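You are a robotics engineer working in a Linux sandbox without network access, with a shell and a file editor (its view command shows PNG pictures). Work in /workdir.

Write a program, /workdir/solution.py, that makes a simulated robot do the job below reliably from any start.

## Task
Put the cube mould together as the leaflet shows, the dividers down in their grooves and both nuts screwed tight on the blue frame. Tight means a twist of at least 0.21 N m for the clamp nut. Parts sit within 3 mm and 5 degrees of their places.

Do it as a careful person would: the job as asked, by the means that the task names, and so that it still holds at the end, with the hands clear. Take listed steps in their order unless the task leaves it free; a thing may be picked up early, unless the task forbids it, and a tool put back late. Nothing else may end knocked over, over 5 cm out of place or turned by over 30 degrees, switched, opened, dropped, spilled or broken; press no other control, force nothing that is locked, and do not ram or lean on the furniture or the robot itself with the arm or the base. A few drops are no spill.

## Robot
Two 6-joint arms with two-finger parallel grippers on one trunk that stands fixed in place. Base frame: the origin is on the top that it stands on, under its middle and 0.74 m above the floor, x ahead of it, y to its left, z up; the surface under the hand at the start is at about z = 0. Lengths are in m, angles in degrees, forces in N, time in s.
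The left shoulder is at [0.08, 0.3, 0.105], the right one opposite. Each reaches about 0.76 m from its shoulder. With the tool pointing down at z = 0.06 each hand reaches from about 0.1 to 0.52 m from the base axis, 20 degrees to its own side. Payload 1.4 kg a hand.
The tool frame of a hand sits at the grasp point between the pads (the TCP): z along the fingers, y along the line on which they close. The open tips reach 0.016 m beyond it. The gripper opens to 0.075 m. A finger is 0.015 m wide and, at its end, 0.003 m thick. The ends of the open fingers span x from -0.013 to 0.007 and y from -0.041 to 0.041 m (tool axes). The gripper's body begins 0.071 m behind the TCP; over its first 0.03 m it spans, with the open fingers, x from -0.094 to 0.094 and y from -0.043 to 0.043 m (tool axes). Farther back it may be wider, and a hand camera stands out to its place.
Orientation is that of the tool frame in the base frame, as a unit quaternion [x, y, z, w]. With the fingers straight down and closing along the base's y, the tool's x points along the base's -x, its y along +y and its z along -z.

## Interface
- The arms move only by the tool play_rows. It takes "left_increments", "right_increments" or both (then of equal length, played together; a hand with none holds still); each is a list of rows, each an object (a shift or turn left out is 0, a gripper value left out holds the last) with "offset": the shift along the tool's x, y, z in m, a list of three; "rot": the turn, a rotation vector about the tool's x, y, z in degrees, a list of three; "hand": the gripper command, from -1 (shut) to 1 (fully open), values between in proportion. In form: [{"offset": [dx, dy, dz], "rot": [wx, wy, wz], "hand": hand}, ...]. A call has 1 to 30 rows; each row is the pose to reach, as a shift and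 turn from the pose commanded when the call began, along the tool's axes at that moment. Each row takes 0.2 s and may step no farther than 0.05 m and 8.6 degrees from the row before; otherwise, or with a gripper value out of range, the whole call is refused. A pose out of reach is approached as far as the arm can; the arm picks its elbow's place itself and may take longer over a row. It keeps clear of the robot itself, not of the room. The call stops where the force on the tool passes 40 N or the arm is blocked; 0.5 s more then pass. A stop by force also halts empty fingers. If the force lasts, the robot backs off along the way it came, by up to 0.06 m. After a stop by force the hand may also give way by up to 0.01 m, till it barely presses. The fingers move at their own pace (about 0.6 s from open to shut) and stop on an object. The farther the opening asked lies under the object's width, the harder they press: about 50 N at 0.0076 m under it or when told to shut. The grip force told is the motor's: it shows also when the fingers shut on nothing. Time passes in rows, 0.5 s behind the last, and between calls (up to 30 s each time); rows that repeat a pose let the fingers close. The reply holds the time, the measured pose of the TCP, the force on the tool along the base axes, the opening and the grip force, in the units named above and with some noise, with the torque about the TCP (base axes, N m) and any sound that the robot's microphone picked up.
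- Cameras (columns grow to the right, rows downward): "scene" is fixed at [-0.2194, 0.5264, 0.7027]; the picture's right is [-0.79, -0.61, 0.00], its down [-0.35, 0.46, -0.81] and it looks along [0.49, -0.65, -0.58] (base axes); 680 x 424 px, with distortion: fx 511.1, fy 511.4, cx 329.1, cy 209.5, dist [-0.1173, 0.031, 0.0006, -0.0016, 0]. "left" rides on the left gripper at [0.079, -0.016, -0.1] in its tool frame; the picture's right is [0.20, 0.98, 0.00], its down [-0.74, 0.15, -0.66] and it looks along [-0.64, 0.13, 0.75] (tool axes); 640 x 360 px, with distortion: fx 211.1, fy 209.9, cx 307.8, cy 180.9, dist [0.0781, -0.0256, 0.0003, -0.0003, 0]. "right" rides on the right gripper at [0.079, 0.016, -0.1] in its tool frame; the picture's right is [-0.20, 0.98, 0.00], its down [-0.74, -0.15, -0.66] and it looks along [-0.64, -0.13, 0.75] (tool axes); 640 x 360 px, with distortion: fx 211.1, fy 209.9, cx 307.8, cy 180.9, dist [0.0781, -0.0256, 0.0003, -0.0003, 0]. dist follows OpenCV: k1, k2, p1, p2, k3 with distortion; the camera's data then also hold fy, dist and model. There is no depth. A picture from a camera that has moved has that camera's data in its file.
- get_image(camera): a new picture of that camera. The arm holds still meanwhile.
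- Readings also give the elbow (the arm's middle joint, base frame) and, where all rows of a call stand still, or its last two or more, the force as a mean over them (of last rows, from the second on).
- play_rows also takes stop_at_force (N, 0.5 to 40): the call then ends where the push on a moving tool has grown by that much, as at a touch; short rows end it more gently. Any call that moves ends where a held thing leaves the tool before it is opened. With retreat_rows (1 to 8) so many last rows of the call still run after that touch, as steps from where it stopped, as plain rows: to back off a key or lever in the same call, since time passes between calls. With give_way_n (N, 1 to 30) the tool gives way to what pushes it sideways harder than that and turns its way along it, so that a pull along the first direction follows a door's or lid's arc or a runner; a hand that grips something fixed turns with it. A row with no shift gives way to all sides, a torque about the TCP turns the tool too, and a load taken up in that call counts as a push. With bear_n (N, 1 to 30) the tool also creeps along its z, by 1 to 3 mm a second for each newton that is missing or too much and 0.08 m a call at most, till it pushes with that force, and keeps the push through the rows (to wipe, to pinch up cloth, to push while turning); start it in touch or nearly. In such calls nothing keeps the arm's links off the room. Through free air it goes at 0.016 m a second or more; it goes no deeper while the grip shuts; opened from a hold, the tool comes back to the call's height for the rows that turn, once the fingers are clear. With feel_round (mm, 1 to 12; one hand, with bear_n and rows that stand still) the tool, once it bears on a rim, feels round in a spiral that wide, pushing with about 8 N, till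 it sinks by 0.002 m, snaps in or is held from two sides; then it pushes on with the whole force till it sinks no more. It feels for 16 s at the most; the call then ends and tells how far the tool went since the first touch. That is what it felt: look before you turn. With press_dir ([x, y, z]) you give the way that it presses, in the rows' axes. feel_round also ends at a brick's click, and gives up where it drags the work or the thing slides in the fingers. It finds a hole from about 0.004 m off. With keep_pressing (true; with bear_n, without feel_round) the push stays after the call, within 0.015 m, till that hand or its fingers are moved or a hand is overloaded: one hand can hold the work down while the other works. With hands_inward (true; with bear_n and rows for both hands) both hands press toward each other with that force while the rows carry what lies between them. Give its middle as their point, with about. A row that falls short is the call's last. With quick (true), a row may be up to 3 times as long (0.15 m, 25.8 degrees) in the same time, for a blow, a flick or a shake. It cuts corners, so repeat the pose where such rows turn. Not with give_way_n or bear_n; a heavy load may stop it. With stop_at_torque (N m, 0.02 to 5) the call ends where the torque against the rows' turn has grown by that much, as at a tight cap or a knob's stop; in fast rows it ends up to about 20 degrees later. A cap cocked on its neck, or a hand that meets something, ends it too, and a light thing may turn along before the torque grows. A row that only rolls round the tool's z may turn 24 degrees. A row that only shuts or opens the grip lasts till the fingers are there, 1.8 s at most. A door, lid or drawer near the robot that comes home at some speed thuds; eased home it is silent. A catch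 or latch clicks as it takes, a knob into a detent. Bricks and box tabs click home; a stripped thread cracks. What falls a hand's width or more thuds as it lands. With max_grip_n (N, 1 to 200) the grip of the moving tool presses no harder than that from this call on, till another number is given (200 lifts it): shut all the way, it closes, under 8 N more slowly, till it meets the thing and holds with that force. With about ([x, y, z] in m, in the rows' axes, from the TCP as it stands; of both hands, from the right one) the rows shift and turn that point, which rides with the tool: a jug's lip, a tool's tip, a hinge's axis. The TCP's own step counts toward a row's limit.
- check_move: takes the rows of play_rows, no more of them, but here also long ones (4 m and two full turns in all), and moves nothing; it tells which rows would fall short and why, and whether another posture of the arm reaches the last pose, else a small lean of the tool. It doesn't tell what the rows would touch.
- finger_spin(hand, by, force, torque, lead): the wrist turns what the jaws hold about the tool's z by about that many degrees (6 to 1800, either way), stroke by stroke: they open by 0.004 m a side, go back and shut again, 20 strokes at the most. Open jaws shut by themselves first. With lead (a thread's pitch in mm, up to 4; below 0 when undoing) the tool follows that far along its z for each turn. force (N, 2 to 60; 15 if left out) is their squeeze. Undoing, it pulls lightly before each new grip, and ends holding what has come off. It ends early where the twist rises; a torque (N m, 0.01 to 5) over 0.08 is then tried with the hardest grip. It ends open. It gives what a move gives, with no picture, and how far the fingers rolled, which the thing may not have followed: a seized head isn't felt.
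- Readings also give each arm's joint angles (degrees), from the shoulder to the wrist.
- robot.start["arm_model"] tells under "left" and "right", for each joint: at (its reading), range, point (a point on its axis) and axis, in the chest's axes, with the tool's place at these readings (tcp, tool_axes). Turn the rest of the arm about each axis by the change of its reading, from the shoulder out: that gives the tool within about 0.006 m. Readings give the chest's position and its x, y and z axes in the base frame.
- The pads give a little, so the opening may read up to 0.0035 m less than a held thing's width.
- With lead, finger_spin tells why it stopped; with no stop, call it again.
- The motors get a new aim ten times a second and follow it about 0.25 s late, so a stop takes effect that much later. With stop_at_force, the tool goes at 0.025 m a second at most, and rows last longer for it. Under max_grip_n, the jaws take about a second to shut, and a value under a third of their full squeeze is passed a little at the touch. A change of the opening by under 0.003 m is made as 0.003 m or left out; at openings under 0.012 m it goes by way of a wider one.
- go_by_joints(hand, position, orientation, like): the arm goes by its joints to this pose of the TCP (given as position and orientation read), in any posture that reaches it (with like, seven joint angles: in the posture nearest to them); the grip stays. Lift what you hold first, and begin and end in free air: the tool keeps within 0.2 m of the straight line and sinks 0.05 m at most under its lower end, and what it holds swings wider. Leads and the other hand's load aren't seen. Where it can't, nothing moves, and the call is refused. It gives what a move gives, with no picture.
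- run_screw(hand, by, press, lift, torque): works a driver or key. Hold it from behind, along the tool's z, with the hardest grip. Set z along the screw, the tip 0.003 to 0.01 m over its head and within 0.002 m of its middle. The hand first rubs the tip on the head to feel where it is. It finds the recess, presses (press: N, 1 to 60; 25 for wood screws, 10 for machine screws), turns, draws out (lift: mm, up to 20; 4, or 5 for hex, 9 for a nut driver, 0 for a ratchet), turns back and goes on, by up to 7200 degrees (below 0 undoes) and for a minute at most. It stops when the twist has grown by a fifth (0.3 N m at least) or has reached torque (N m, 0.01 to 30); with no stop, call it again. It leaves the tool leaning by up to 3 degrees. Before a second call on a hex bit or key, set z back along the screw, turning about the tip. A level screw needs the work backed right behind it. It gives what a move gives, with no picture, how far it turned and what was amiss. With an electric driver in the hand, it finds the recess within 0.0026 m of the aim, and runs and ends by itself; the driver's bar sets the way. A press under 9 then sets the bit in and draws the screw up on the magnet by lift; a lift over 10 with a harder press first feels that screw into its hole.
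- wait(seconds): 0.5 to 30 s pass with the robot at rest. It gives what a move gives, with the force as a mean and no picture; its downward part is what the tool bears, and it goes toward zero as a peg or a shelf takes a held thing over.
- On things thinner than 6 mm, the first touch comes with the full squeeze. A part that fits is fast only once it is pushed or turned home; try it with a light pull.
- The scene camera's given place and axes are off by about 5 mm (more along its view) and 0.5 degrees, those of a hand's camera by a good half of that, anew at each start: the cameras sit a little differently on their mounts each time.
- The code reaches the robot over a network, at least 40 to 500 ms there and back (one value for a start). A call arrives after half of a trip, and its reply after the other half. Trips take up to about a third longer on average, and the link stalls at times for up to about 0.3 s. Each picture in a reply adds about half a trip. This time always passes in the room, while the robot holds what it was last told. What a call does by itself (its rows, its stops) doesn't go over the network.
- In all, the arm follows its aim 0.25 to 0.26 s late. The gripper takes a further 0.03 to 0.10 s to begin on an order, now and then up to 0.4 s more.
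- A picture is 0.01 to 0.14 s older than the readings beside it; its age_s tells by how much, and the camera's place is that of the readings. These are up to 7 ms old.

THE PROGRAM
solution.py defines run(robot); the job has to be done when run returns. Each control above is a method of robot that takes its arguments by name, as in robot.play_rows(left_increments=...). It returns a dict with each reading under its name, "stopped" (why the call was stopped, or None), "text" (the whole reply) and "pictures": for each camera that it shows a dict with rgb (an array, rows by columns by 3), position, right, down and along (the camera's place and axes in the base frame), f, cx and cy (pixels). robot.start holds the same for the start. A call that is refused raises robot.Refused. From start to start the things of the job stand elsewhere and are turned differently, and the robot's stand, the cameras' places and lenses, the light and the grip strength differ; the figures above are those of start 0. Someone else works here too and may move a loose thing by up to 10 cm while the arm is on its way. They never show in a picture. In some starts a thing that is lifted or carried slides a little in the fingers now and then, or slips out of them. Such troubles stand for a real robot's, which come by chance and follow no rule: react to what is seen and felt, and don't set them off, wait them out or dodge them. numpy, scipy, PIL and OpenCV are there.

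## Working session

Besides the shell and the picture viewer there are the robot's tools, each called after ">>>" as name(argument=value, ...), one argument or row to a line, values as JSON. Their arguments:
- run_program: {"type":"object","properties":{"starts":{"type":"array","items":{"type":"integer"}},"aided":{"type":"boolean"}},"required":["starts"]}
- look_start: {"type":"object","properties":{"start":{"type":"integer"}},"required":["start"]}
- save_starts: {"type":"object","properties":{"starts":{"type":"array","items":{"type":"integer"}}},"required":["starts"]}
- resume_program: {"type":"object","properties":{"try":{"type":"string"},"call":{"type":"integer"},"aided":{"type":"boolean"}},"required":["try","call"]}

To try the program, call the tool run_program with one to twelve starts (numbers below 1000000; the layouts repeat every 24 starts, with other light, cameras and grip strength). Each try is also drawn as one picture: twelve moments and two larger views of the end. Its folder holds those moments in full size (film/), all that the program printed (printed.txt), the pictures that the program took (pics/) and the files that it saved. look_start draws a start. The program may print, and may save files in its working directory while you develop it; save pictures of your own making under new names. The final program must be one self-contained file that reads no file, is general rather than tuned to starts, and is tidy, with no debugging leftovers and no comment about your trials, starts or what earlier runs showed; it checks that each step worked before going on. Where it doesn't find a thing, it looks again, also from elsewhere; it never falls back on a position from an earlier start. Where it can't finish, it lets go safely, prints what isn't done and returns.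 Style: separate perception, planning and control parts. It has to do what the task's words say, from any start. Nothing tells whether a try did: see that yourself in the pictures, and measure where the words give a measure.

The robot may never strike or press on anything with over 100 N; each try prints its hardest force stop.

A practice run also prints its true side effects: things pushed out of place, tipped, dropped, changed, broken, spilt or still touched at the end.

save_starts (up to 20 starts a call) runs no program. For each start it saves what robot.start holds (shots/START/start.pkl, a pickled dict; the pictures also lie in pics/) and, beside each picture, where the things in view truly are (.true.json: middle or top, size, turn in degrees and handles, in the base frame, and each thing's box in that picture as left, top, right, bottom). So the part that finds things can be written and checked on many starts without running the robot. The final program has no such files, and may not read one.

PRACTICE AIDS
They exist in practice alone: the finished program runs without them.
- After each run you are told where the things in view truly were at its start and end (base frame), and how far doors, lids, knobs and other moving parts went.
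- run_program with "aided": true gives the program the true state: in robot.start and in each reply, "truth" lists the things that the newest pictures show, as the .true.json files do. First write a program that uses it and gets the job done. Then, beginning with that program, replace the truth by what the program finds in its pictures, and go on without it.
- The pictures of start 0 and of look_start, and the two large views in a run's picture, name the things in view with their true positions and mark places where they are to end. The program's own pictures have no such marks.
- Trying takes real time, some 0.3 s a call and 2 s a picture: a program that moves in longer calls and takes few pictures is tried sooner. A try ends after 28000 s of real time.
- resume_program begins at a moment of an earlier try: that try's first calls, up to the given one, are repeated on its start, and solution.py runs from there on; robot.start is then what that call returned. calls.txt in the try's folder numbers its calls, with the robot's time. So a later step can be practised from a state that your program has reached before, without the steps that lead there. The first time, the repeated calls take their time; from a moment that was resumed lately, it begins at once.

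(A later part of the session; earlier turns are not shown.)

```bash
cd /workdir; cat src/g_job.py
```

```text
# ======================================================================================
# Control: keeping track of the things
# ======================================================================================

# A thing that turns out to be farther than this from where it was thought to be calls for a new plan.
MOVED = 0.008


class Scout:
    """Moves the cameras so as to find the things, to keep their poses known and to calibrate the arms."""

    def __init__(self, robot):
        self.robot, self.world, self.random = robot, World(), np.random.default_rng(1)
        world = self.world
        self.arms = {side: Arm(robot, world, side) for side in SIDES}
        shapes = LEAFLET, BASE, FRAME, HOLDER, WALL, WALL, NUT, NUT
        self.leaflet, self.base, _, self.holder, *_ = map(world.add, shapes)
        self.homes = [(DIVIDER, self.holder, flat_pose(x, 0, 0, SLOT_FLOOR)) for x in SLOTS]
        for shape, parent, local in self.homes:
            world.put(world.add(shape), parent, local, spread((0.5, 1.5, 0.2), (0.3, 1.5, 1)))
        self.examined = set()

    @property
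    def missing(self):
        """The lost things that should still stand on the table."""
        return [thing for thing in self.world.listed if thing.lost and not thing.fallen]

    @property
    def unexamined(self):
        """The things that stand on the table and have not been seen from near."""
        return [thing for thing in self.world.things
                if thing.parent is None and not thing.fallen and thing not in self.examined | {self.base}]

    def lose(self, thing):
        """Notes that a thing may have fallen, somewhere near its last pose."""
        thing.parent, thing.local, thing.lost, thing.fallen = None, self.world.pose(thing), True, True

    def keep_above(self, floor):
        """Takes the hands above a level, and keeps them there on their ways."""
        for arm in self.arms.values():
            arm.rise(max(floor + 0.02 + TIP - arm.tool[2, 3], 0))
        self.world.floor = max(self.world.floor, floor)

    def park(self, side):
        arm = self.arms[side]
        if travel_length(arm.joints, self.world.parking[side][0]) > 0.03:
            arm.travel(self.world.parking[side], None if arm.load else FULL_GAP)

    def visit(self, side, postures, opening=None):
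        """Takes one arm to one of the postures, with the other one out of the way."""
        self.park(other_side(side))
        self.arms[side].travel(postures, opening)
        return self.arms[side]

    def bring(self, side, tool, opening=None):
        """Takes one hand to a true pose, with the other arm out of the way."""
        self.park(other_side(side))
        self.arms[side].go_to(tool, opening)
        return self.arms[side]

    def view_of(self, points, sides, distances):
        """A picture of some points from the first arm that can take one, or None."""
        for side, farther in itertools.product(sides, (0.0, 0.12)):
            self.park(other_side(side))
            postures = viewpoints(self.world, side, points, np.add(distances, farther), self.random)
            try:
                return self.visit(side, postures).look()
            except NoRoute:
                continue
        return None

    def outline(self, thing):
        return apply(self.world.pose(thing), some(thing.shape.edges[:, :3], 30))

    def survey(self):
        """Finds all things and calibrates both arms."""
        world = self.world
        world.floor = STUD_TOP
        view = world.view("scene", self.robot.start["pictures"]["scene"])
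        spot(world, view, self.leaflet)
        map_room(world, find_table(world, view))
        spot(world, view, self.base)
        for side, arm in self.arms.items():
            arm.rise(0.03)
            arm.follow([folded(side, arm.joints[0])])
        for _ in range(3):
            try:
                return self.get_bearings()
            except Trouble as trouble:
                print(f"Trouble: {trouble}")
                self.base.lost = True
        raise Failure("the mould base could not be looked at")

    def get_bearings(self):
        """Finds the base, calibrates both arms by it and looks for the other things."""
        self.world.floor = STUD_TOP
        self.search([self.leaflet, self.base])
        if self.base.lost:
            raise Trouble("the mould base is not to be seen")
        self.world.floor = WALL_TOP
        for side in SIDES:
            self.calibrate(side)
        self.search(self.missing)

    def calibrate(self, side):
        """Looks at the base from unlike postures, which shows how the arm's joints and camera really sit."""
        world, visited = self.world, []
        self.park(other_side(side))
        for count in range(4):
            postures = []
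            for distances in ((0.16, 0.3), (0.25, 0.38), (0.35, 0.55))[count == 0:]:
                postures = postures or list(itertools.islice(
                    viewpoints(world, side, self.outline(self.base), distances, self.random), 12))
            if visited:
                postures.sort(key=lambda joints: -min(np.abs(joints - seen) @ (1, 1, 1, 1, 2, 1) for seen in visited))
            view = self.visit(side, postures).look()
            visited.append(view.joints)
            self.check_base(view, widest=35 if count < 2 else 12)
            world.observe_fingers(view)
            if count >= 2:
                self.take_stock(view)

    def check_base(self, view, others=(), widest=12):
        """Fits the base with what is on it, and other things, to a picture. A moved base is found anew."""
        world, before, was = self.world, self.world.snapshot(), self.world.pose(self.base)
        matches = world.observe(view, [*others, *world.family(self.base)], widest)
        own, fitted = matches[len(others):], world.snapshot()
        if not refuted(own, 0.75):
            return matches[:len(others)]
        world.restore(before)
        share = spot(world, view, self.base, was)
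        shift = separation(world.pose(self.base), was)[0]
        if not refuted(own) and (share < agreement(own) + 0.12 or shift < 3 * MM):
            world.restore(fitted)
            return matches[:len(others)]
        if not share:
            self.search([self.base])
        if others and (not share or shift > MOVED):
            raise Trouble("the mould base is not where it was")
        return world.observe(view, others, widest) if others else []

    def take_stock(self, view):
        """Looks for the missing things in a picture, and takes a good look at those that it shows well."""
        world = self.world
        for thing in self.missing:
            spot(world, view, thing)
        for thing in self.unexamined if view.camera in SIDES else []:
            if well_seen(world, view, thing):
                before = world.snapshot()
                if spot(world, view, thing, world.pose(thing)):
                    self.examined.add(thing)
                else:
                    world.restore(before)

    def examine(self):
        """Takes a near look at each thing that has only been seen from afar."""
        world = self.world
        for _ in range(16):
            if not self.unexamined:
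                break
            thing = min(self.unexamined, key=lambda thing: world.pose(thing)[1, 3])
            side = nearest_side(world.pose(thing)[:3, 3])
            view = self.view_of(self.outline(thing), (side, other_side(side)), (0.17, 0.3))
            self.examined.add(thing)
            if view:
                before = world.snapshot()
                if spot(world, view, thing, world.pose(thing)):
                    self.take_stock(view)
                elif thing is self.leaflet:
                    world.restore(before)
                else:
                    self.examined.remove(thing)
                    self.search([thing])
        world.floor = 0.0

    def search(self, wanted):
        """Looks for lost things from the scene camera and then patch by patch from the hands, near ones first."""
        world, floor = self.world, self.world.floor
        if not wanted:
            return
        self.examined -= set(wanted)
        self.keep_above(WALL_TOP)
        for side in SIDES:
            self.park(side)
        views = [world.view("scene", self.robot.get_image(camera="scene")["pictures"]["scene"])]
        self.take_stock(views[0])
        for swing, side in itertools.product((0, -35, 35), SIDES):
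            if self.leaflet in wanted and self.leaflet.lost:
                with contextlib.suppress(NoRoute):
                    views.append(self.visit(side, [folded(side, swing * DEG, 20 * DEG)]).look())
                    self.take_stock(views[-1])
        for _ in range(2):
            patches = PATCHES[world.table.distance(balls(PATCHES.mean(1))) < -0.02]
            while True:
                sought = [thing for thing in wanted if thing.lost and thing is not self.leaflet]
                for view in views if sought else []:
                    patches = patches[~Overview(world, view).shows(patches)]
                if not sought or not len(patches):
                    break
                last = sought[0].local[:2, 3] if sought[0].local[:2, 3].any() else (0.3, 0.0)
                index = np.linalg.norm(patches.mean(1) - last, axis=1).argmin()
                points, patches = np.c_[patches[index], np.zeros(patches.shape[1])], np.delete(patches, index, axis=0)
                views = [view for view in [self.view_of(points, [nearest_side(points.mean(0))], (0.24, 0.36))] if view]
                for view in views:
                    self.take_stock(view)
        world.floor = floor

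    def retrieve(self, thing):
        """Looks for a thing that may lie in any way: round its last place, and then farther and farther off."""
        world, shape, tried = self.world, thing.shape, []
        self.keep_above(STUD_TOP)
        last = shape.ground_point(thing.local)
        places = np.c_[PATCHES.mean(1), np.zeros(len(PATCHES))]
        places = sorted(places[world.table.distance(places) < -0.05], key=lambda place: np.linalg.norm(place - last))
        for place in [last] + places:
            if any(np.linalg.norm(place - other) < 0.15 for other in tried):
                continue
            tried.append(place)
            sights = self.look_round(thing, place + np.c_[circle(shape.solids.radius + 0.05), np.zeros(16)], 3)
            frame = find_fallen(world, sights)
            if frame is not None:
                sights += self.look_round(thing, apply(frame, some(shape.balls[:, :3], 40)), 2)
                frame = find_fallen(world, sights)
            if frame is not None:
                return self.note_lie(thing, frame)
        raise Failure(f"a {shape.name} is not to be seen")

    def look_round(self, thing, points, count):
        """What some pictures of these points, from unlike places, tell of a fallen thing."""
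        world, side, sights = self.world, nearest_side(points.mean(0)), []

        def novelty(joints):
            eye = arm_frames(side, joints)[-1] @ MOUNT[side]
            return min((separation(eye, sight.eye)[0] for sight in sights), default=0)
        self.park(other_side(side))
        ranges = np.array([(0.16, 0.28), (0.28, 0.4)]) + thing.shape.solids.radius
        postures = itertools.chain.from_iterable(viewpoints(world, side, points, span, self.random) for span in ranges)
        postures = list(itertools.islice(postures, 24))
        with contextlib.suppress(NoRoute):
            for _ in range(count):
                opening = None if world.load(side) else FULL_GAP
                arm = self.visit(side, sorted(postures, key=novelty, reverse=True), opening)
                sights.append(Sight(world, arm.look(), thing, points.mean(0)))
        return sights

    def note_lie(self, thing, frame):
        """Notes the pose of a thing that fell. It may have come to sit in a slot or its place, or to stand firmly."""
        world, shape = self.world, thing.shape
        frame = max((frame @ variant for variant in HANDLING[shape].turns), key=lambda frame: frame[2, 2])
        if shape is NUT:
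            frame = frame @ flat_pose(0, 0, np.arctan2(frame[2, 1], frame[2, 0]))
        thing.fallen = False
        for kind, parent, local in self.homes:
            miss, axis = inverse(world.pose(parent) @ local) @ frame, X if shape is DIVIDER else Z
            if (kind is shape and abs(axis @ miss[:3, :3] @ axis) > 0.96 and (shape is DIVIDER or miss[2, 2] > 0)
                    and np.linalg.norm(apply(miss, shape.solids.centre) - shape.solids.centre) < 0.008):
                return world.put(thing, parent, local, spread(2, (5, 5, 2)))
        if shape is not DIVIDER and frame[2, 2] > np.cos(8 * DEG) and frame[2, 3] < 5 * MM:
            self.examined.discard(thing)
            return world.put(thing, None, flat_pose(*frame[:2, 3], yaw_of(frame)), resting(3, 3))
        thing.fallen = True
        return world.put(thing, None, frame, spread(1.5, 2))


# ======================================================================================
# Control: the job
# ======================================================================================

GRIPPED = spread((1.3, 0.12, 0.8), (0.2, 1, 0.2))
IN_HAND = spread((3, 0.03, 3), (0.05, 5, 0.05))
SETTLED = spread((0.4, 0.4, 0.25), (0.3, 0.2, 0.3))
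UNSETTLED = spread((0.5, 0.5, 3), (1.5, 1.5, 0.4))
STROKE_STEP = 4 * DEG
TIGHT = 0.21


class Place:
    """Where on the base a part belongs, and how far above that its feet first meet their guides."""

    def __init__(self, shape, local, guided, feet, sway):
        self.shape, self.local, self.guided, self.feet, self.sway = shape, local, guided, np.array(feet), sway
        self.approach = guided + (0.018 if shape is DIVIDER else 0.014)
        self.thing = None


def mould_places():
    """The places in the order of the leaflet's steps."""
    def ends(x, y=0):
        return (x, y, 0), (-x, -y, 0)
    return [[Place(WALL, flat_pose(0, y, yaw, PLATE), PIN_TOP - PLATE, ends(PIN_X), (2, 1.5, 0.5))
             for y, yaw in ((PIN_Y, 0), (-PIN_Y, np.pi))],
            [Place(DIVIDER, flat_pose(x, 0, 0, PLATE), WALL_HEIGHT, ends(0, DIVIDER_WIDTH / 2), (2, 1.2, 0.7))
             for x in GROOVES],
            [Place(FRAME, flat_pose(0, 0, 0, WALL_TOP), STUD_TOP - WALL_TOP, ends(STUD_X), (1.5, 1.5, 0.5))],
            [Place(NUT, flat_pose(x, 0, 0, THREAD_START), STUD_TOP - THREAD_START, ends(0), (1.5, 1.5, 3))
             for x in (-STUD_X, STUD_X)]]


class Job(Scout):
    """Puts the mould together."""

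    def __init__(self, robot):
        super().__init__(robot)
        self.steps, self.twists, self.unconfirmed, self.setbacks = mould_places(), {}, {}, collections.Counter()
        self.homes += [(place.shape, self.base, place.local) for places in self.steps for place in places]

    def work(self):
        self.survey()
        for places in self.steps:
            for _ in places:
< truncated lines 311-452 >
...ing, arm.side, inverse(grasp.tool @ nudge(sliding)), GRIPPED).pinch = grasp.pinch
        return True

    def hand_over(self, handover):
        """Passes a thing from one hand to the other in the air."""
        world, thing, taking = self.world, handover.thing, handover.taking
        giver, taker = self.arms[handover.giving.side], self.arms[taking.side]

        def tool():
            return world.pose(thing) @ taking.tool
        if not giver.load:
            self.take_up(thing, handover.giving, handover.start_turn)
        self.bring(giver.side, giver.tool_for(handover.frame))
        giver.settle([giver.tool_for(handover.frame)], 2 * MM, 2)
        taker.go_to(drawn_back(tool(), STAND_OFF), taking.pinch.opening)
        for share in (1, 0.5):
            taker.settle([drawn_back(tool(), share * STAND_OFF)], 2 * MM, 1)
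            fit_load(world, taker.look(), thing, IN_HAND)
        taker.settle([tool()], 1.5 * MM, 2)
        taken = self.close_on(taker, thing, taking, tool())
        if taken:
            taker.sag[:3], held = giver.sag[:3], taker.tool
            taker.trace([held])
            giver.relax()
            giver.grip(handover.giving.pinch.release)
        free = giver if taken else taker
        free.trace([drawn_back(free.tool, share * STAND_OFF) for share in (0.5, 0.9)])
        if not taken:
            raise Trouble(f"the {thing.shape.name} was not taken over")

    def check_load(self, arm, sigma):
        """Looks how the thing lies in the hand, and where the base is. Tells whether the thing could be made out."""
        view, was = arm.look(), self.world.pose(self.base)
        if not fit_load(self.world, view, arm.load, sigma):
            return False
        self.check_base(view, widest=22)
        if separation(self.world.pose(self.base), was)[0] > MOVED or self.base.lost:
            raise Trouble("the mould base is not where it was")
        return True

    def set_down(self, arm, frame):
        """Sets the thing in the hand down on the table."""
        world, thing = self.world, arm.load
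        self.bring(arm.side, arm.tool_for(raised(frame, LIFT)))
        if not thing.fallen:
            self.check_load(arm, IN_HAND)
        arm.settle([arm.tool_for(raised(frame, 0.012))], 1.2 * MM, 3)
        self.press_down(arm, frame)
        self.let_go(arm, None, frame, resting(3, 3))
        if thing.fallen or thing.shape is DIVIDER:
            self.lose(thing)
        elif not spot(world, arm.look(), thing, frame):
            raise Trouble(f"the {thing.shape.name} did not stay where it was set down")

    def press_down(self, arm, frame):
        """Lowers the thing in the hand until it rests at this pose, with a light push."""
        arm.trace([arm.tool_for(raised(frame, -0.0045 - max(arm.sag[2], 0)))], 0.004)

    def let_go(self, arm, parent, local, sigma):
        thing = arm.load
        arm.relax()
        arm.grip(thing.pinch.release)
        self.world.put(thing, parent, local, sigma)
        arm.rise(LIFT)

    def put_in(self, arm, place):
        """Brings the thing in the hand to its place on the base, lets go and checks that it sits there."""
        world, thing = self.world, arm.load

        def local():
            return self.groove_pose(place) if thing.shape is DIVIDER else place.local

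        def goal(height=0.0):
            return raised(world.pose(self.base) @ local(), height)
        lead_in = self.lead_into_grooves if thing.shape is DIVIDER else self.lead_over_pegs
        for attempt in range(4):
            if attempt == 2 or world.doubt(self.base, arm.side) > 1.5 * MM:
                self.check_base(self.view_of(self.outline(self.base), [arm.side], (0.16, 0.3)) or arm.look())
            if attempt != 1:
                self.bring(arm.side, arm.tool_for(goal(place.approach)))
            entered = self.check_load(arm, IN_HAND) and lead_in(arm, place, goal, attempt)
            if entered and self.push_home(arm, place, goal):
                break
            arm.settle([arm.tool_for(goal(place.approach))], 2 * MM, 1, 0.005)
        else:
            self.setbacks[thing] += 1
            self.unload(arm)
            raise Trouble(f"the {thing.shape.name} does not go into its place")
        thing.fallen = False
        self.let_go(arm, self.base, local(), UNSETTLED)
        world.loosen(self.base, resting(0.3, 0.2) * SIDEWAYS)
        view = arm.look()
        if not self.sits(thing, view):
            view = self.view_of(self.outline(thing), (arm.side, other_side(arm.side)), (0.13, 0.22))
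            if not view or not self.sits(thing, view):
                self.check_base(view or arm.look(), [thing])
                raise Trouble(f"the {thing.shape.name} does not sit in its place")
        world.put(thing, self.base, thing.local, SETTLED)
        self.check_base(view)
        place.thing = thing

    def sits(self, thing, view):
        """Whether a picture shows a thing level and at the height that it should have."""
        before = self.world.snapshot()
        matches = self.check_base(view, [thing])
        miss = self.world.value(thing)
        self.world.restore(before)
        return not refuted(matches) and -4 * MM < miss[2] < 2.5 * MM and np.linalg.norm(miss[3:5]) < 3 * DEG

    def groove_pose(self, place):
        """The pose of a divider between the grooves as the walls really stand."""
        walls = [self.world.local_pose(wall.thing) for wall in self.steps[0]]
        left, right = (apply(wall, (place.local[0, 3] * np.sign(wall[0, 0]), -GROOVE_DEPTH, WALL_HEIGHT))
                       for wall in walls)
        return flat_pose(*(left + right)[:2] / 2, np.arctan2(right[0] - left[0], left[1] - right[1]), PLATE)

    def depths(self, arm, feet, level):
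        """How far these points of the thing in the hand are below a level."""
        return level - apply(self.world.pose(arm.load), feet)[:, 2]

    def work_in(self, arm, entry, feet, level, sway, sizes=(0, 1, 1.3, 1.6, 2, 2.4)):
        """Bears lightly toward the entry pose and sways wider and wider, until the feet are below the level."""
        phases = np.arange(1, 17) * np.pi / 4
        for count, size in enumerate(sizes):
            waves = np.c_[np.sin(phases), np.cos(phases) * (-1) ** count, np.sin(1.5 * phases)]
            frames = [displaced(entry, np.r_[turn(Z * yaw_of(entry)) @ (x, y, 0), 0, 0, yaw])
                      for x, y, yaw in waves * sway * (MM, MM, DEG) * size if size]
            arm.trace([arm.tool_for(frame) for frame in frames + [entry]], 0.004 if size else 0.002)
            if self.depths(arm, feet, level).min() > 0:
                return True
            arm.allow_for_miss(arm.tool_for(entry), 0.6 * SIDEWAYS)
        return False

    def lead_over_pegs(self, arm, place, goal, attempt):
        """Gets the holes of a wall, the frame or a nut over their pins or studs."""
        arm.settle([arm.tool_for(goal(place.guided + 0.005))])
        self.check_load(arm, IN_HAND / 3)
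        arm.settle([arm.tool_for(goal(place.guided + 0.004))], 1.2 * MM, 2)
        return self.work_in(arm, goal(place.guided - 0.008), place.feet, goal(place.guided - 0.0025)[2, 3], place.sway,
                            (0, 1, 1.3, 1.6, 2, 2.4)[attempt > 0:])

    def lead_into_grooves(self, arm, place, goal, attempt):
        """Gets one lower corner of a divider into its groove, and then the other."""
        def tilted(sign, outward, height, tilt):
            motion = np.r_[0, sign * outward, WALL_HEIGHT + height, -sign * tilt * DEG, 0, 0]
            return goal() @ nudge(motion, sign * place.feet[0])

        def cost(sign):
            tools = [arm.tool_for(tilted(sign, 0, height, 12)) for height in (0.008, -0.008)]
            reach = reach_cost(self.world, arm.side, tools)
            space = Space(self.world, arm.side, arm.gap, [arm.load])
            return reach + (crowding_cost(space, tools) if reach < np.inf else 0)
        signs = sorted((1, -1), key=cost)
        sign = signs[attempt % 2 if cost(signs[1]) < np.inf else 0]
        arm.settle([arm.tool_for(tilted(sign, -0.0015, 0.005, 12))])
        self.check_load(arm, IN_HAND / 3)
        arm.settle([arm.tool_for(tilted(sign, -0.0015, 0.004, 12))], 1.2 * MM, 2)
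        corner = sign * place.feet[0]
        if not self.work_in(arm, tilted(sign, -0.0015, -0.007, 12), [corner], WALL_TOP - 0.002, (2, 0, 0)):
            return False
        arm.trace([arm.tool_for(tilted(sign, 0.0005, -0.008, 11)), arm.tool_for(tilted(sign, 0.001, -0.009, 6))], 0.003)
        if not self.work_in(arm, tilted(sign, 0.001, -0.0125, 4), place.feet, WALL_TOP - 0.002, place.sway):
            return False
        arm.trace([arm.tool_for(goal(WALL_HEIGHT - 0.018))], 0.003)
        return True

    def push_home(self, arm, place, goal):
        """Makes sure that the thing in the hand is in its guides, and lowers it bit by bit all the way."""
        seen = self.check_load(arm, IN_HAND * (0.2, 1, 0.5, 1, 1, 1))
        if not seen or self.depths(arm, place.feet, goal(place.guided)[2, 3]).min() < 1.5 * MM:
            return False
        middle = [place.feet.mean(0)]
        while (height := -self.depths(arm, middle, goal()[2, 3])[0]) > 0.006:
            level = goal(height - 0.003)[2, 3]
            if not self.work_in(arm, goal(height - 0.01), middle, level, place.sway, (0, 0.6, 1, 1.4)):
                return False
        self.press_down(arm, goal())
        return True

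    def clamp(self, nuts):
        """Screws the nuts down. Neither is tightened before both are near the frame, or it would tip the frame."""
        for nut, gap in zip(nuts, (0.6 * MM, 0.1 * MM)):
            self.persist(lambda: self.run_down(nut, gap), 4)
        for nut in nuts * 2:
            self.persist(lambda: self.tighten(nut), 4)

    def seat_of(self, nut):
        return self.world.pose(self.base) @ flat_pose(nut.local[0, 3], 0, 0, FRAME_TOP)

    def reach_for(self, nut):
        """Brings an open hand round a nut on its stud. Returns the arm and the tool poses of its stroke."""
        world = self.world
        side, stroke = plan_strokes(world, nut, self.seat_of(nut), STROKE_STEP)
        if side is None:
            raise Trouble("no way was found to turn a nut")
        arm = self.arms[side]
        if np.linalg.norm(arm.tool[:3, 3] - self.seat_of(nut)[:3, 3]) > 0.032:
            entry = stroke[stroke_entry(world, side, self.seat_of(nut), stroke)]
            self.leave_nuts()
            self.bring(side, raised(self.seat_of(nut) @ entry, 0.03), NUT_PINCH.release)
            if refuted(self.check_base(arm.look(), [nut])):
                raise Trouble("a nut is not on its stud")
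            arm.settle([raised(self.seat_of(nut) @ entry, 0.026)], 2 * MM, 1)
            arm.settle([self.seat_of(nut) @ entry], 1.5 * MM, 2)
        return arm, stroke

    def leave_nuts(self):
        for arm in self.arms.values():
            if arm.tool[2, 3] < FRAME_TOP + 0.035:
                arm.rise(0.03)

    def regrip(self, arm, nut, stroke):
        """Turns the open hand back to the start of its stroke and grips the nut. Returns the stroke's true poses."""
        tools = [self.seat_of(nut) @ tool for tool in stroke]
        here = np.argmin([separation(tool, arm.tool)[1] for tool in tools])
        arm.settle(tools[here:0:-1] + tools[:1], 1.8 * MM, 2, ROW_SHIFT)
        arm.grip(0)
        if abs(arm.gap - NUT_PINCH.width) > 2.5 * MM:
            raise Trouble("a nut was not gripped")
        return tools

    def run_down(self, nut, gap):
        """Turns a nut until it is this far above the frame. Tells whether a look bears that out."""
        world = self.world
        arm, stroke = self.reach_for(nut)
        for count in itertools.count():
            turns = (nut.local[2, 3] - FRAME_TOP - gap) / THREAD_PITCH
            steps = min(int(turns * 2 * np.pi / STROKE_STEP), len(stroke) - 1)
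            if steps < 5:
                break
            arm.trace(self.regrip(arm, nut, stroke)[:steps + 1], ROW_SHIFT)
            nut.local = raised(nut.local, -steps * STROKE_STEP * THREAD_PITCH / (2 * np.pi))
            arm.grip(NUT_PINCH.release)
            if count % 3 == 0:
                self.check_base(arm.look(), [nut])
        before = world.snapshot()
        world.loosen(nut, spread((0, 0, 3), 0))
        self.check_base(arm.look(), [nut])
        height = world.local_pose(nut)[2, 3]
        world.restore(before)
        if height > nut.local[2, 3] + 2 * MM:
            nut.local = raised(nut.local, height - nut.local[2, 3] - MM)
            return False
        return True

    def tighten(self, nut):
        """Turns a nut on until the fingers slip on it. Tells whether the twist was well beyond tight."""
        arm, stroke = self.reach_for(nut)
        resisted = nut in self.twists
        for _ in range(int(3 * np.pi / STROKE_STEP / len(stroke)) + 1):
            tools, twists = self.regrip(arm, nut, stroke), []
            index = 0
            while index < len(tools) - 1 and len(twists) < 16:
                ahead = tools[index + 1:index + (2 if resisted else 9)]
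                arm.trace(ahead, ROW_SHIFT)
                index += len(ahead)
                resisted = resisted or arm.moment[2] > 0.16
                twists += [arm.moment[2]] * bool(resisted)
            arm.play(line(arm.aim, displaced(arm.measured, arm.sag), 0.006))
            arm.grip(NUT_PINCH.release)
            if len(twists) > 1 and sorted(twists)[-2] > TIGHT + 0.09:
                self.twists[nut] = sorted(twists)[-2]
                return True
        return False

    def finish(self):
        """Puts down what is in a hand, takes the hands clear and says what is not done."""
        for arm in self.arms.values():
            with contextlib.suppress(Trouble):
                if arm.load:
                    self.unload(arm)
        with contextlib.suppress(Trouble):
            self.leave_nuts()
        for side in SIDES:
            with contextlib.suppress(Trouble):
                self.park(side)
        undone = [f"a {place.shape.name} is not in its place"
                  for places in self.steps for place in places if not place.thing]
        undone += ["a nut is not tight" for place in self.steps[-1] if place.thing and place.thing not in self.twists]
        print("Not done: " + "; ".join(undone) if undone else "The mould is assembled.")

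    def unload(self, arm):
        """Sets the thing in the hand down on a free spot, upright unless it has fallen."""
        planner = Planner(self.world, arm.load)
        lies = [UPRIGHT] + [ROLLED, ROLLED_BACK, PITCHED, UPSIDE_DOWN] * arm.load.fallen
        transfer = next(filter(None, map(planner.set_aside, lies)), None)
        if transfer:
            self.set_down(self.hold(transfer), transfer.goal.local)


def run(robot):
    job = Job(robot)
    try:
        job.work()
    except (Failure, Trouble, robot.Refused) as reason:
        print(f"Giving up: {reason}")
    job.finish()
```

```bash
cd /workdir; sed -n 305,456p src/g_job.py
```

```text
        self.homes += [(place.shape, self.base, place.local) for places in self.steps for place in places]

    def work(self):
        self.survey()
        for places in self.steps:
            for _ in places:
                self.persist(lambda: self.mount_one(places), 20)
        self.clamp([place.thing for place in self.steps[-1]])

    def persist(self, action, tries):
        """Repeats an action until it reports success, and clears up after each trouble."""
        reason = "it did not get done"
        for _ in range(tries):
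            try:
                self.recover()
                if action():
                    return
            except Trouble as trouble:
                reason = str(trouble)
                print(f"Trouble: {reason}")
                self.back_off()
        raise Failure(reason)

    def back_off(self):
        """Takes the hands up from their work, and notes a thing that is no longer in a hand."""
        for arm in self.arms.values():
            if arm.load_gone:
                self.lose(arm.load)
            with contextlib.suppress(Trouble):
                if not arm.load and arm.gap < NUT_PINCH.release:
                    arm.grip(arm.gap + 0.012)
                if arm.tool[2, 3] < 0.13:
                    arm.rise(0.05)

    def recover(self):
        """Finds what has been lost since the survey."""
        self.search([thing for thing in self.missing if thing is not self.leaflet])
        for thing in self.world.listed:
            if thing.lost and thing.shape in HANDLING:
                self.retrieve(thing)
            elif thing.lost and thing is not self.leaflet:
                raise Failure(f"the {thing.shape.name} is not to be seen")
        self.examine()
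        if any(thing is not self.leaflet for thing in self.missing):
            raise Trouble("a thing was found and then missed again")

    def mount_one(self, places):
        """Does one transfer toward filling these places. Tells whether it filled one."""
        world, shape, mounted = self.world, places[0].shape, [place.thing for place in places]
        things = [thing for thing in world.things if thing.shape is shape and thing not in mounted]
        things = self.most_urgent(things)
        transfer, place = plan_next(world, things, self.base, [place for place in places if not place.thing])
        handover = not transfer and shape in (WALL, FRAME) and plan_handover(world, things[0])
        if handover:
            self.hand_over(handover)
        elif not transfer:
            self.setbacks.update(things[:1])
            if things[0].parent in SIDES:
                self.unload(self.arms[things[0].parent])
            elif things[0].fallen:
                self.lose(things[0])
            self.examined.discard(things[0].root)
            raise Trouble(f"no way was found to bring a {shape.name} to its place")
        elif place:
            self.put_in(self.hold(transfer), place)
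        else:
            self.set_down(self.hold(transfer), transfer.goal.local)
        return place is not None

    def most_urgent(self, things):
        """A thing in a hand comes first, then one that has fallen.

        One that gave trouble waits for the others, unless it lies in their way on the base.
        """
        fewest = min(self.setbacks[thing] for thing in things)
        easy = [thing for thing in things if self.setbacks[thing] == fewest]
        held = [thing for thing in things if thing.parent in SIDES]
        fallen = [thing for thing in [*filter(self.over_base, things), *easy] if thing.fallen]
        return held or fallen[:1] or easy

    def over_base(self, thing):
        points = apply(inverse(self.world.pose(self.base)) @ self.world.pose(thing), thing.shape.balls[:, :3])
        return (np.abs(points[:, :2]) < BASE.solids.high[:2]).all(1).any()

    def hold(self, transfer):
        """Has an arm hold the thing of a transfer, with the thing's frame chosen as the goal has it."""
        thing = transfer.thing
        if thing.parent not in SIDES:
            self.take_up(thing, transfer.grasp, transfer.start_turn)
        thing.local = thing.local @ inverse(transfer.goal_turn)
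        return self.arms[thing.parent]

    def take_up(self, thing, grasp, variant):
        """Makes sure where a thing is, grips it and lifts it."""
        world, root = self.world, thing.root

        def tool():
            return world.pose(thing) @ variant @ grasp.tool
        planned = tool()
        arm = self.bring(grasp.side, hovering(planned, LIFT), grasp.pinch.opening)
        self.confirm(thing, arm.look())
        shift, angle = separation(tool(), planned)
        if root.lost or thing.lost or shift > MOVED or angle > 5 * DEG:
            raise Trouble(f"the {root.shape.name} is not where it was")
        arm.settle([hovering(tool(), LIFT - 0.006)], 2 * MM, 1)
        arm.trace([hovering(tool(), 0.004)])
        arm.settle([raised(tool(), -1.5 * MM * thing.fallen)], 1.5 * MM, 2)
        if arm.tool[2, 3] > tool()[2, 3] + 0.008 or not self.close_on(arm, thing, grasp, tool()):
            self.setbacks[thing] += 1
            arm.relax()
            self.lose(thing)
            raise Trouble(f"the {thing.shape.name} was not gripped")
        arm.sag = np.zeros(6)
        lifted = raised(arm.tool, LIFT)
        arm.trace([lifted])
        arm.allow_for_miss(lifted)
        arm.trace([lifted])

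    def confirm(self, thing, view):
        """Corrects the pose of a thing by the picture of the hand that hovers over it, or notes it as lost.

        A thing that was missed in this way before, and then found at the same place, is taken to be there.
        """
        world, root, before, was = self.world, thing.root, self.world.snapshot(), self.world.pose(thing.root)
        if root is self.base:
            world.loosen(thing, spread(1, 2))
            if refuted(self.check_base(view, [thing])):
                self.lose(thing)
            return
        if not thing.fallen:
            spot(world, view, root, was)
        elif mean_signs([Sight(world, view, thing, thing.shape.ground_point(was))], was)[0] < -0.2:
            self.lose(thing)
        if root.lost:
            place = root.shape.ground_point(was)
            if np.linalg.norm(place - self.unconfirmed.get(root, np.inf)) < MOVED:
                world.restore(before)
            self.unconfirmed[root] = place

    def close_on(self, arm, thing, grasp, tool):
        """Shuts a hand that is meant to be at this tool pose. Tells whether it now holds the thing."""
        arm.grip(0)
        if abs(arm.gap - grasp.pinch.width) > (4 if thing.fallen else 2.5) * MM:
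            arm.grip(grasp.pinch.opening)
            return False
        miss = inverse(tool) @ arm.tool
        sliding = np.r_[miss[:3, 3], turn_of(miss)] * (1, 0, 1, 0, 1, 0)
        self.world.put(thing, arm.side, inverse(grasp.tool @ nudge(sliding)), GRIPPED).pinch = grasp.pinch
        return True

    def hand_over(self, handover):
        """Passes a thing from one hand to the other in the air."""
```

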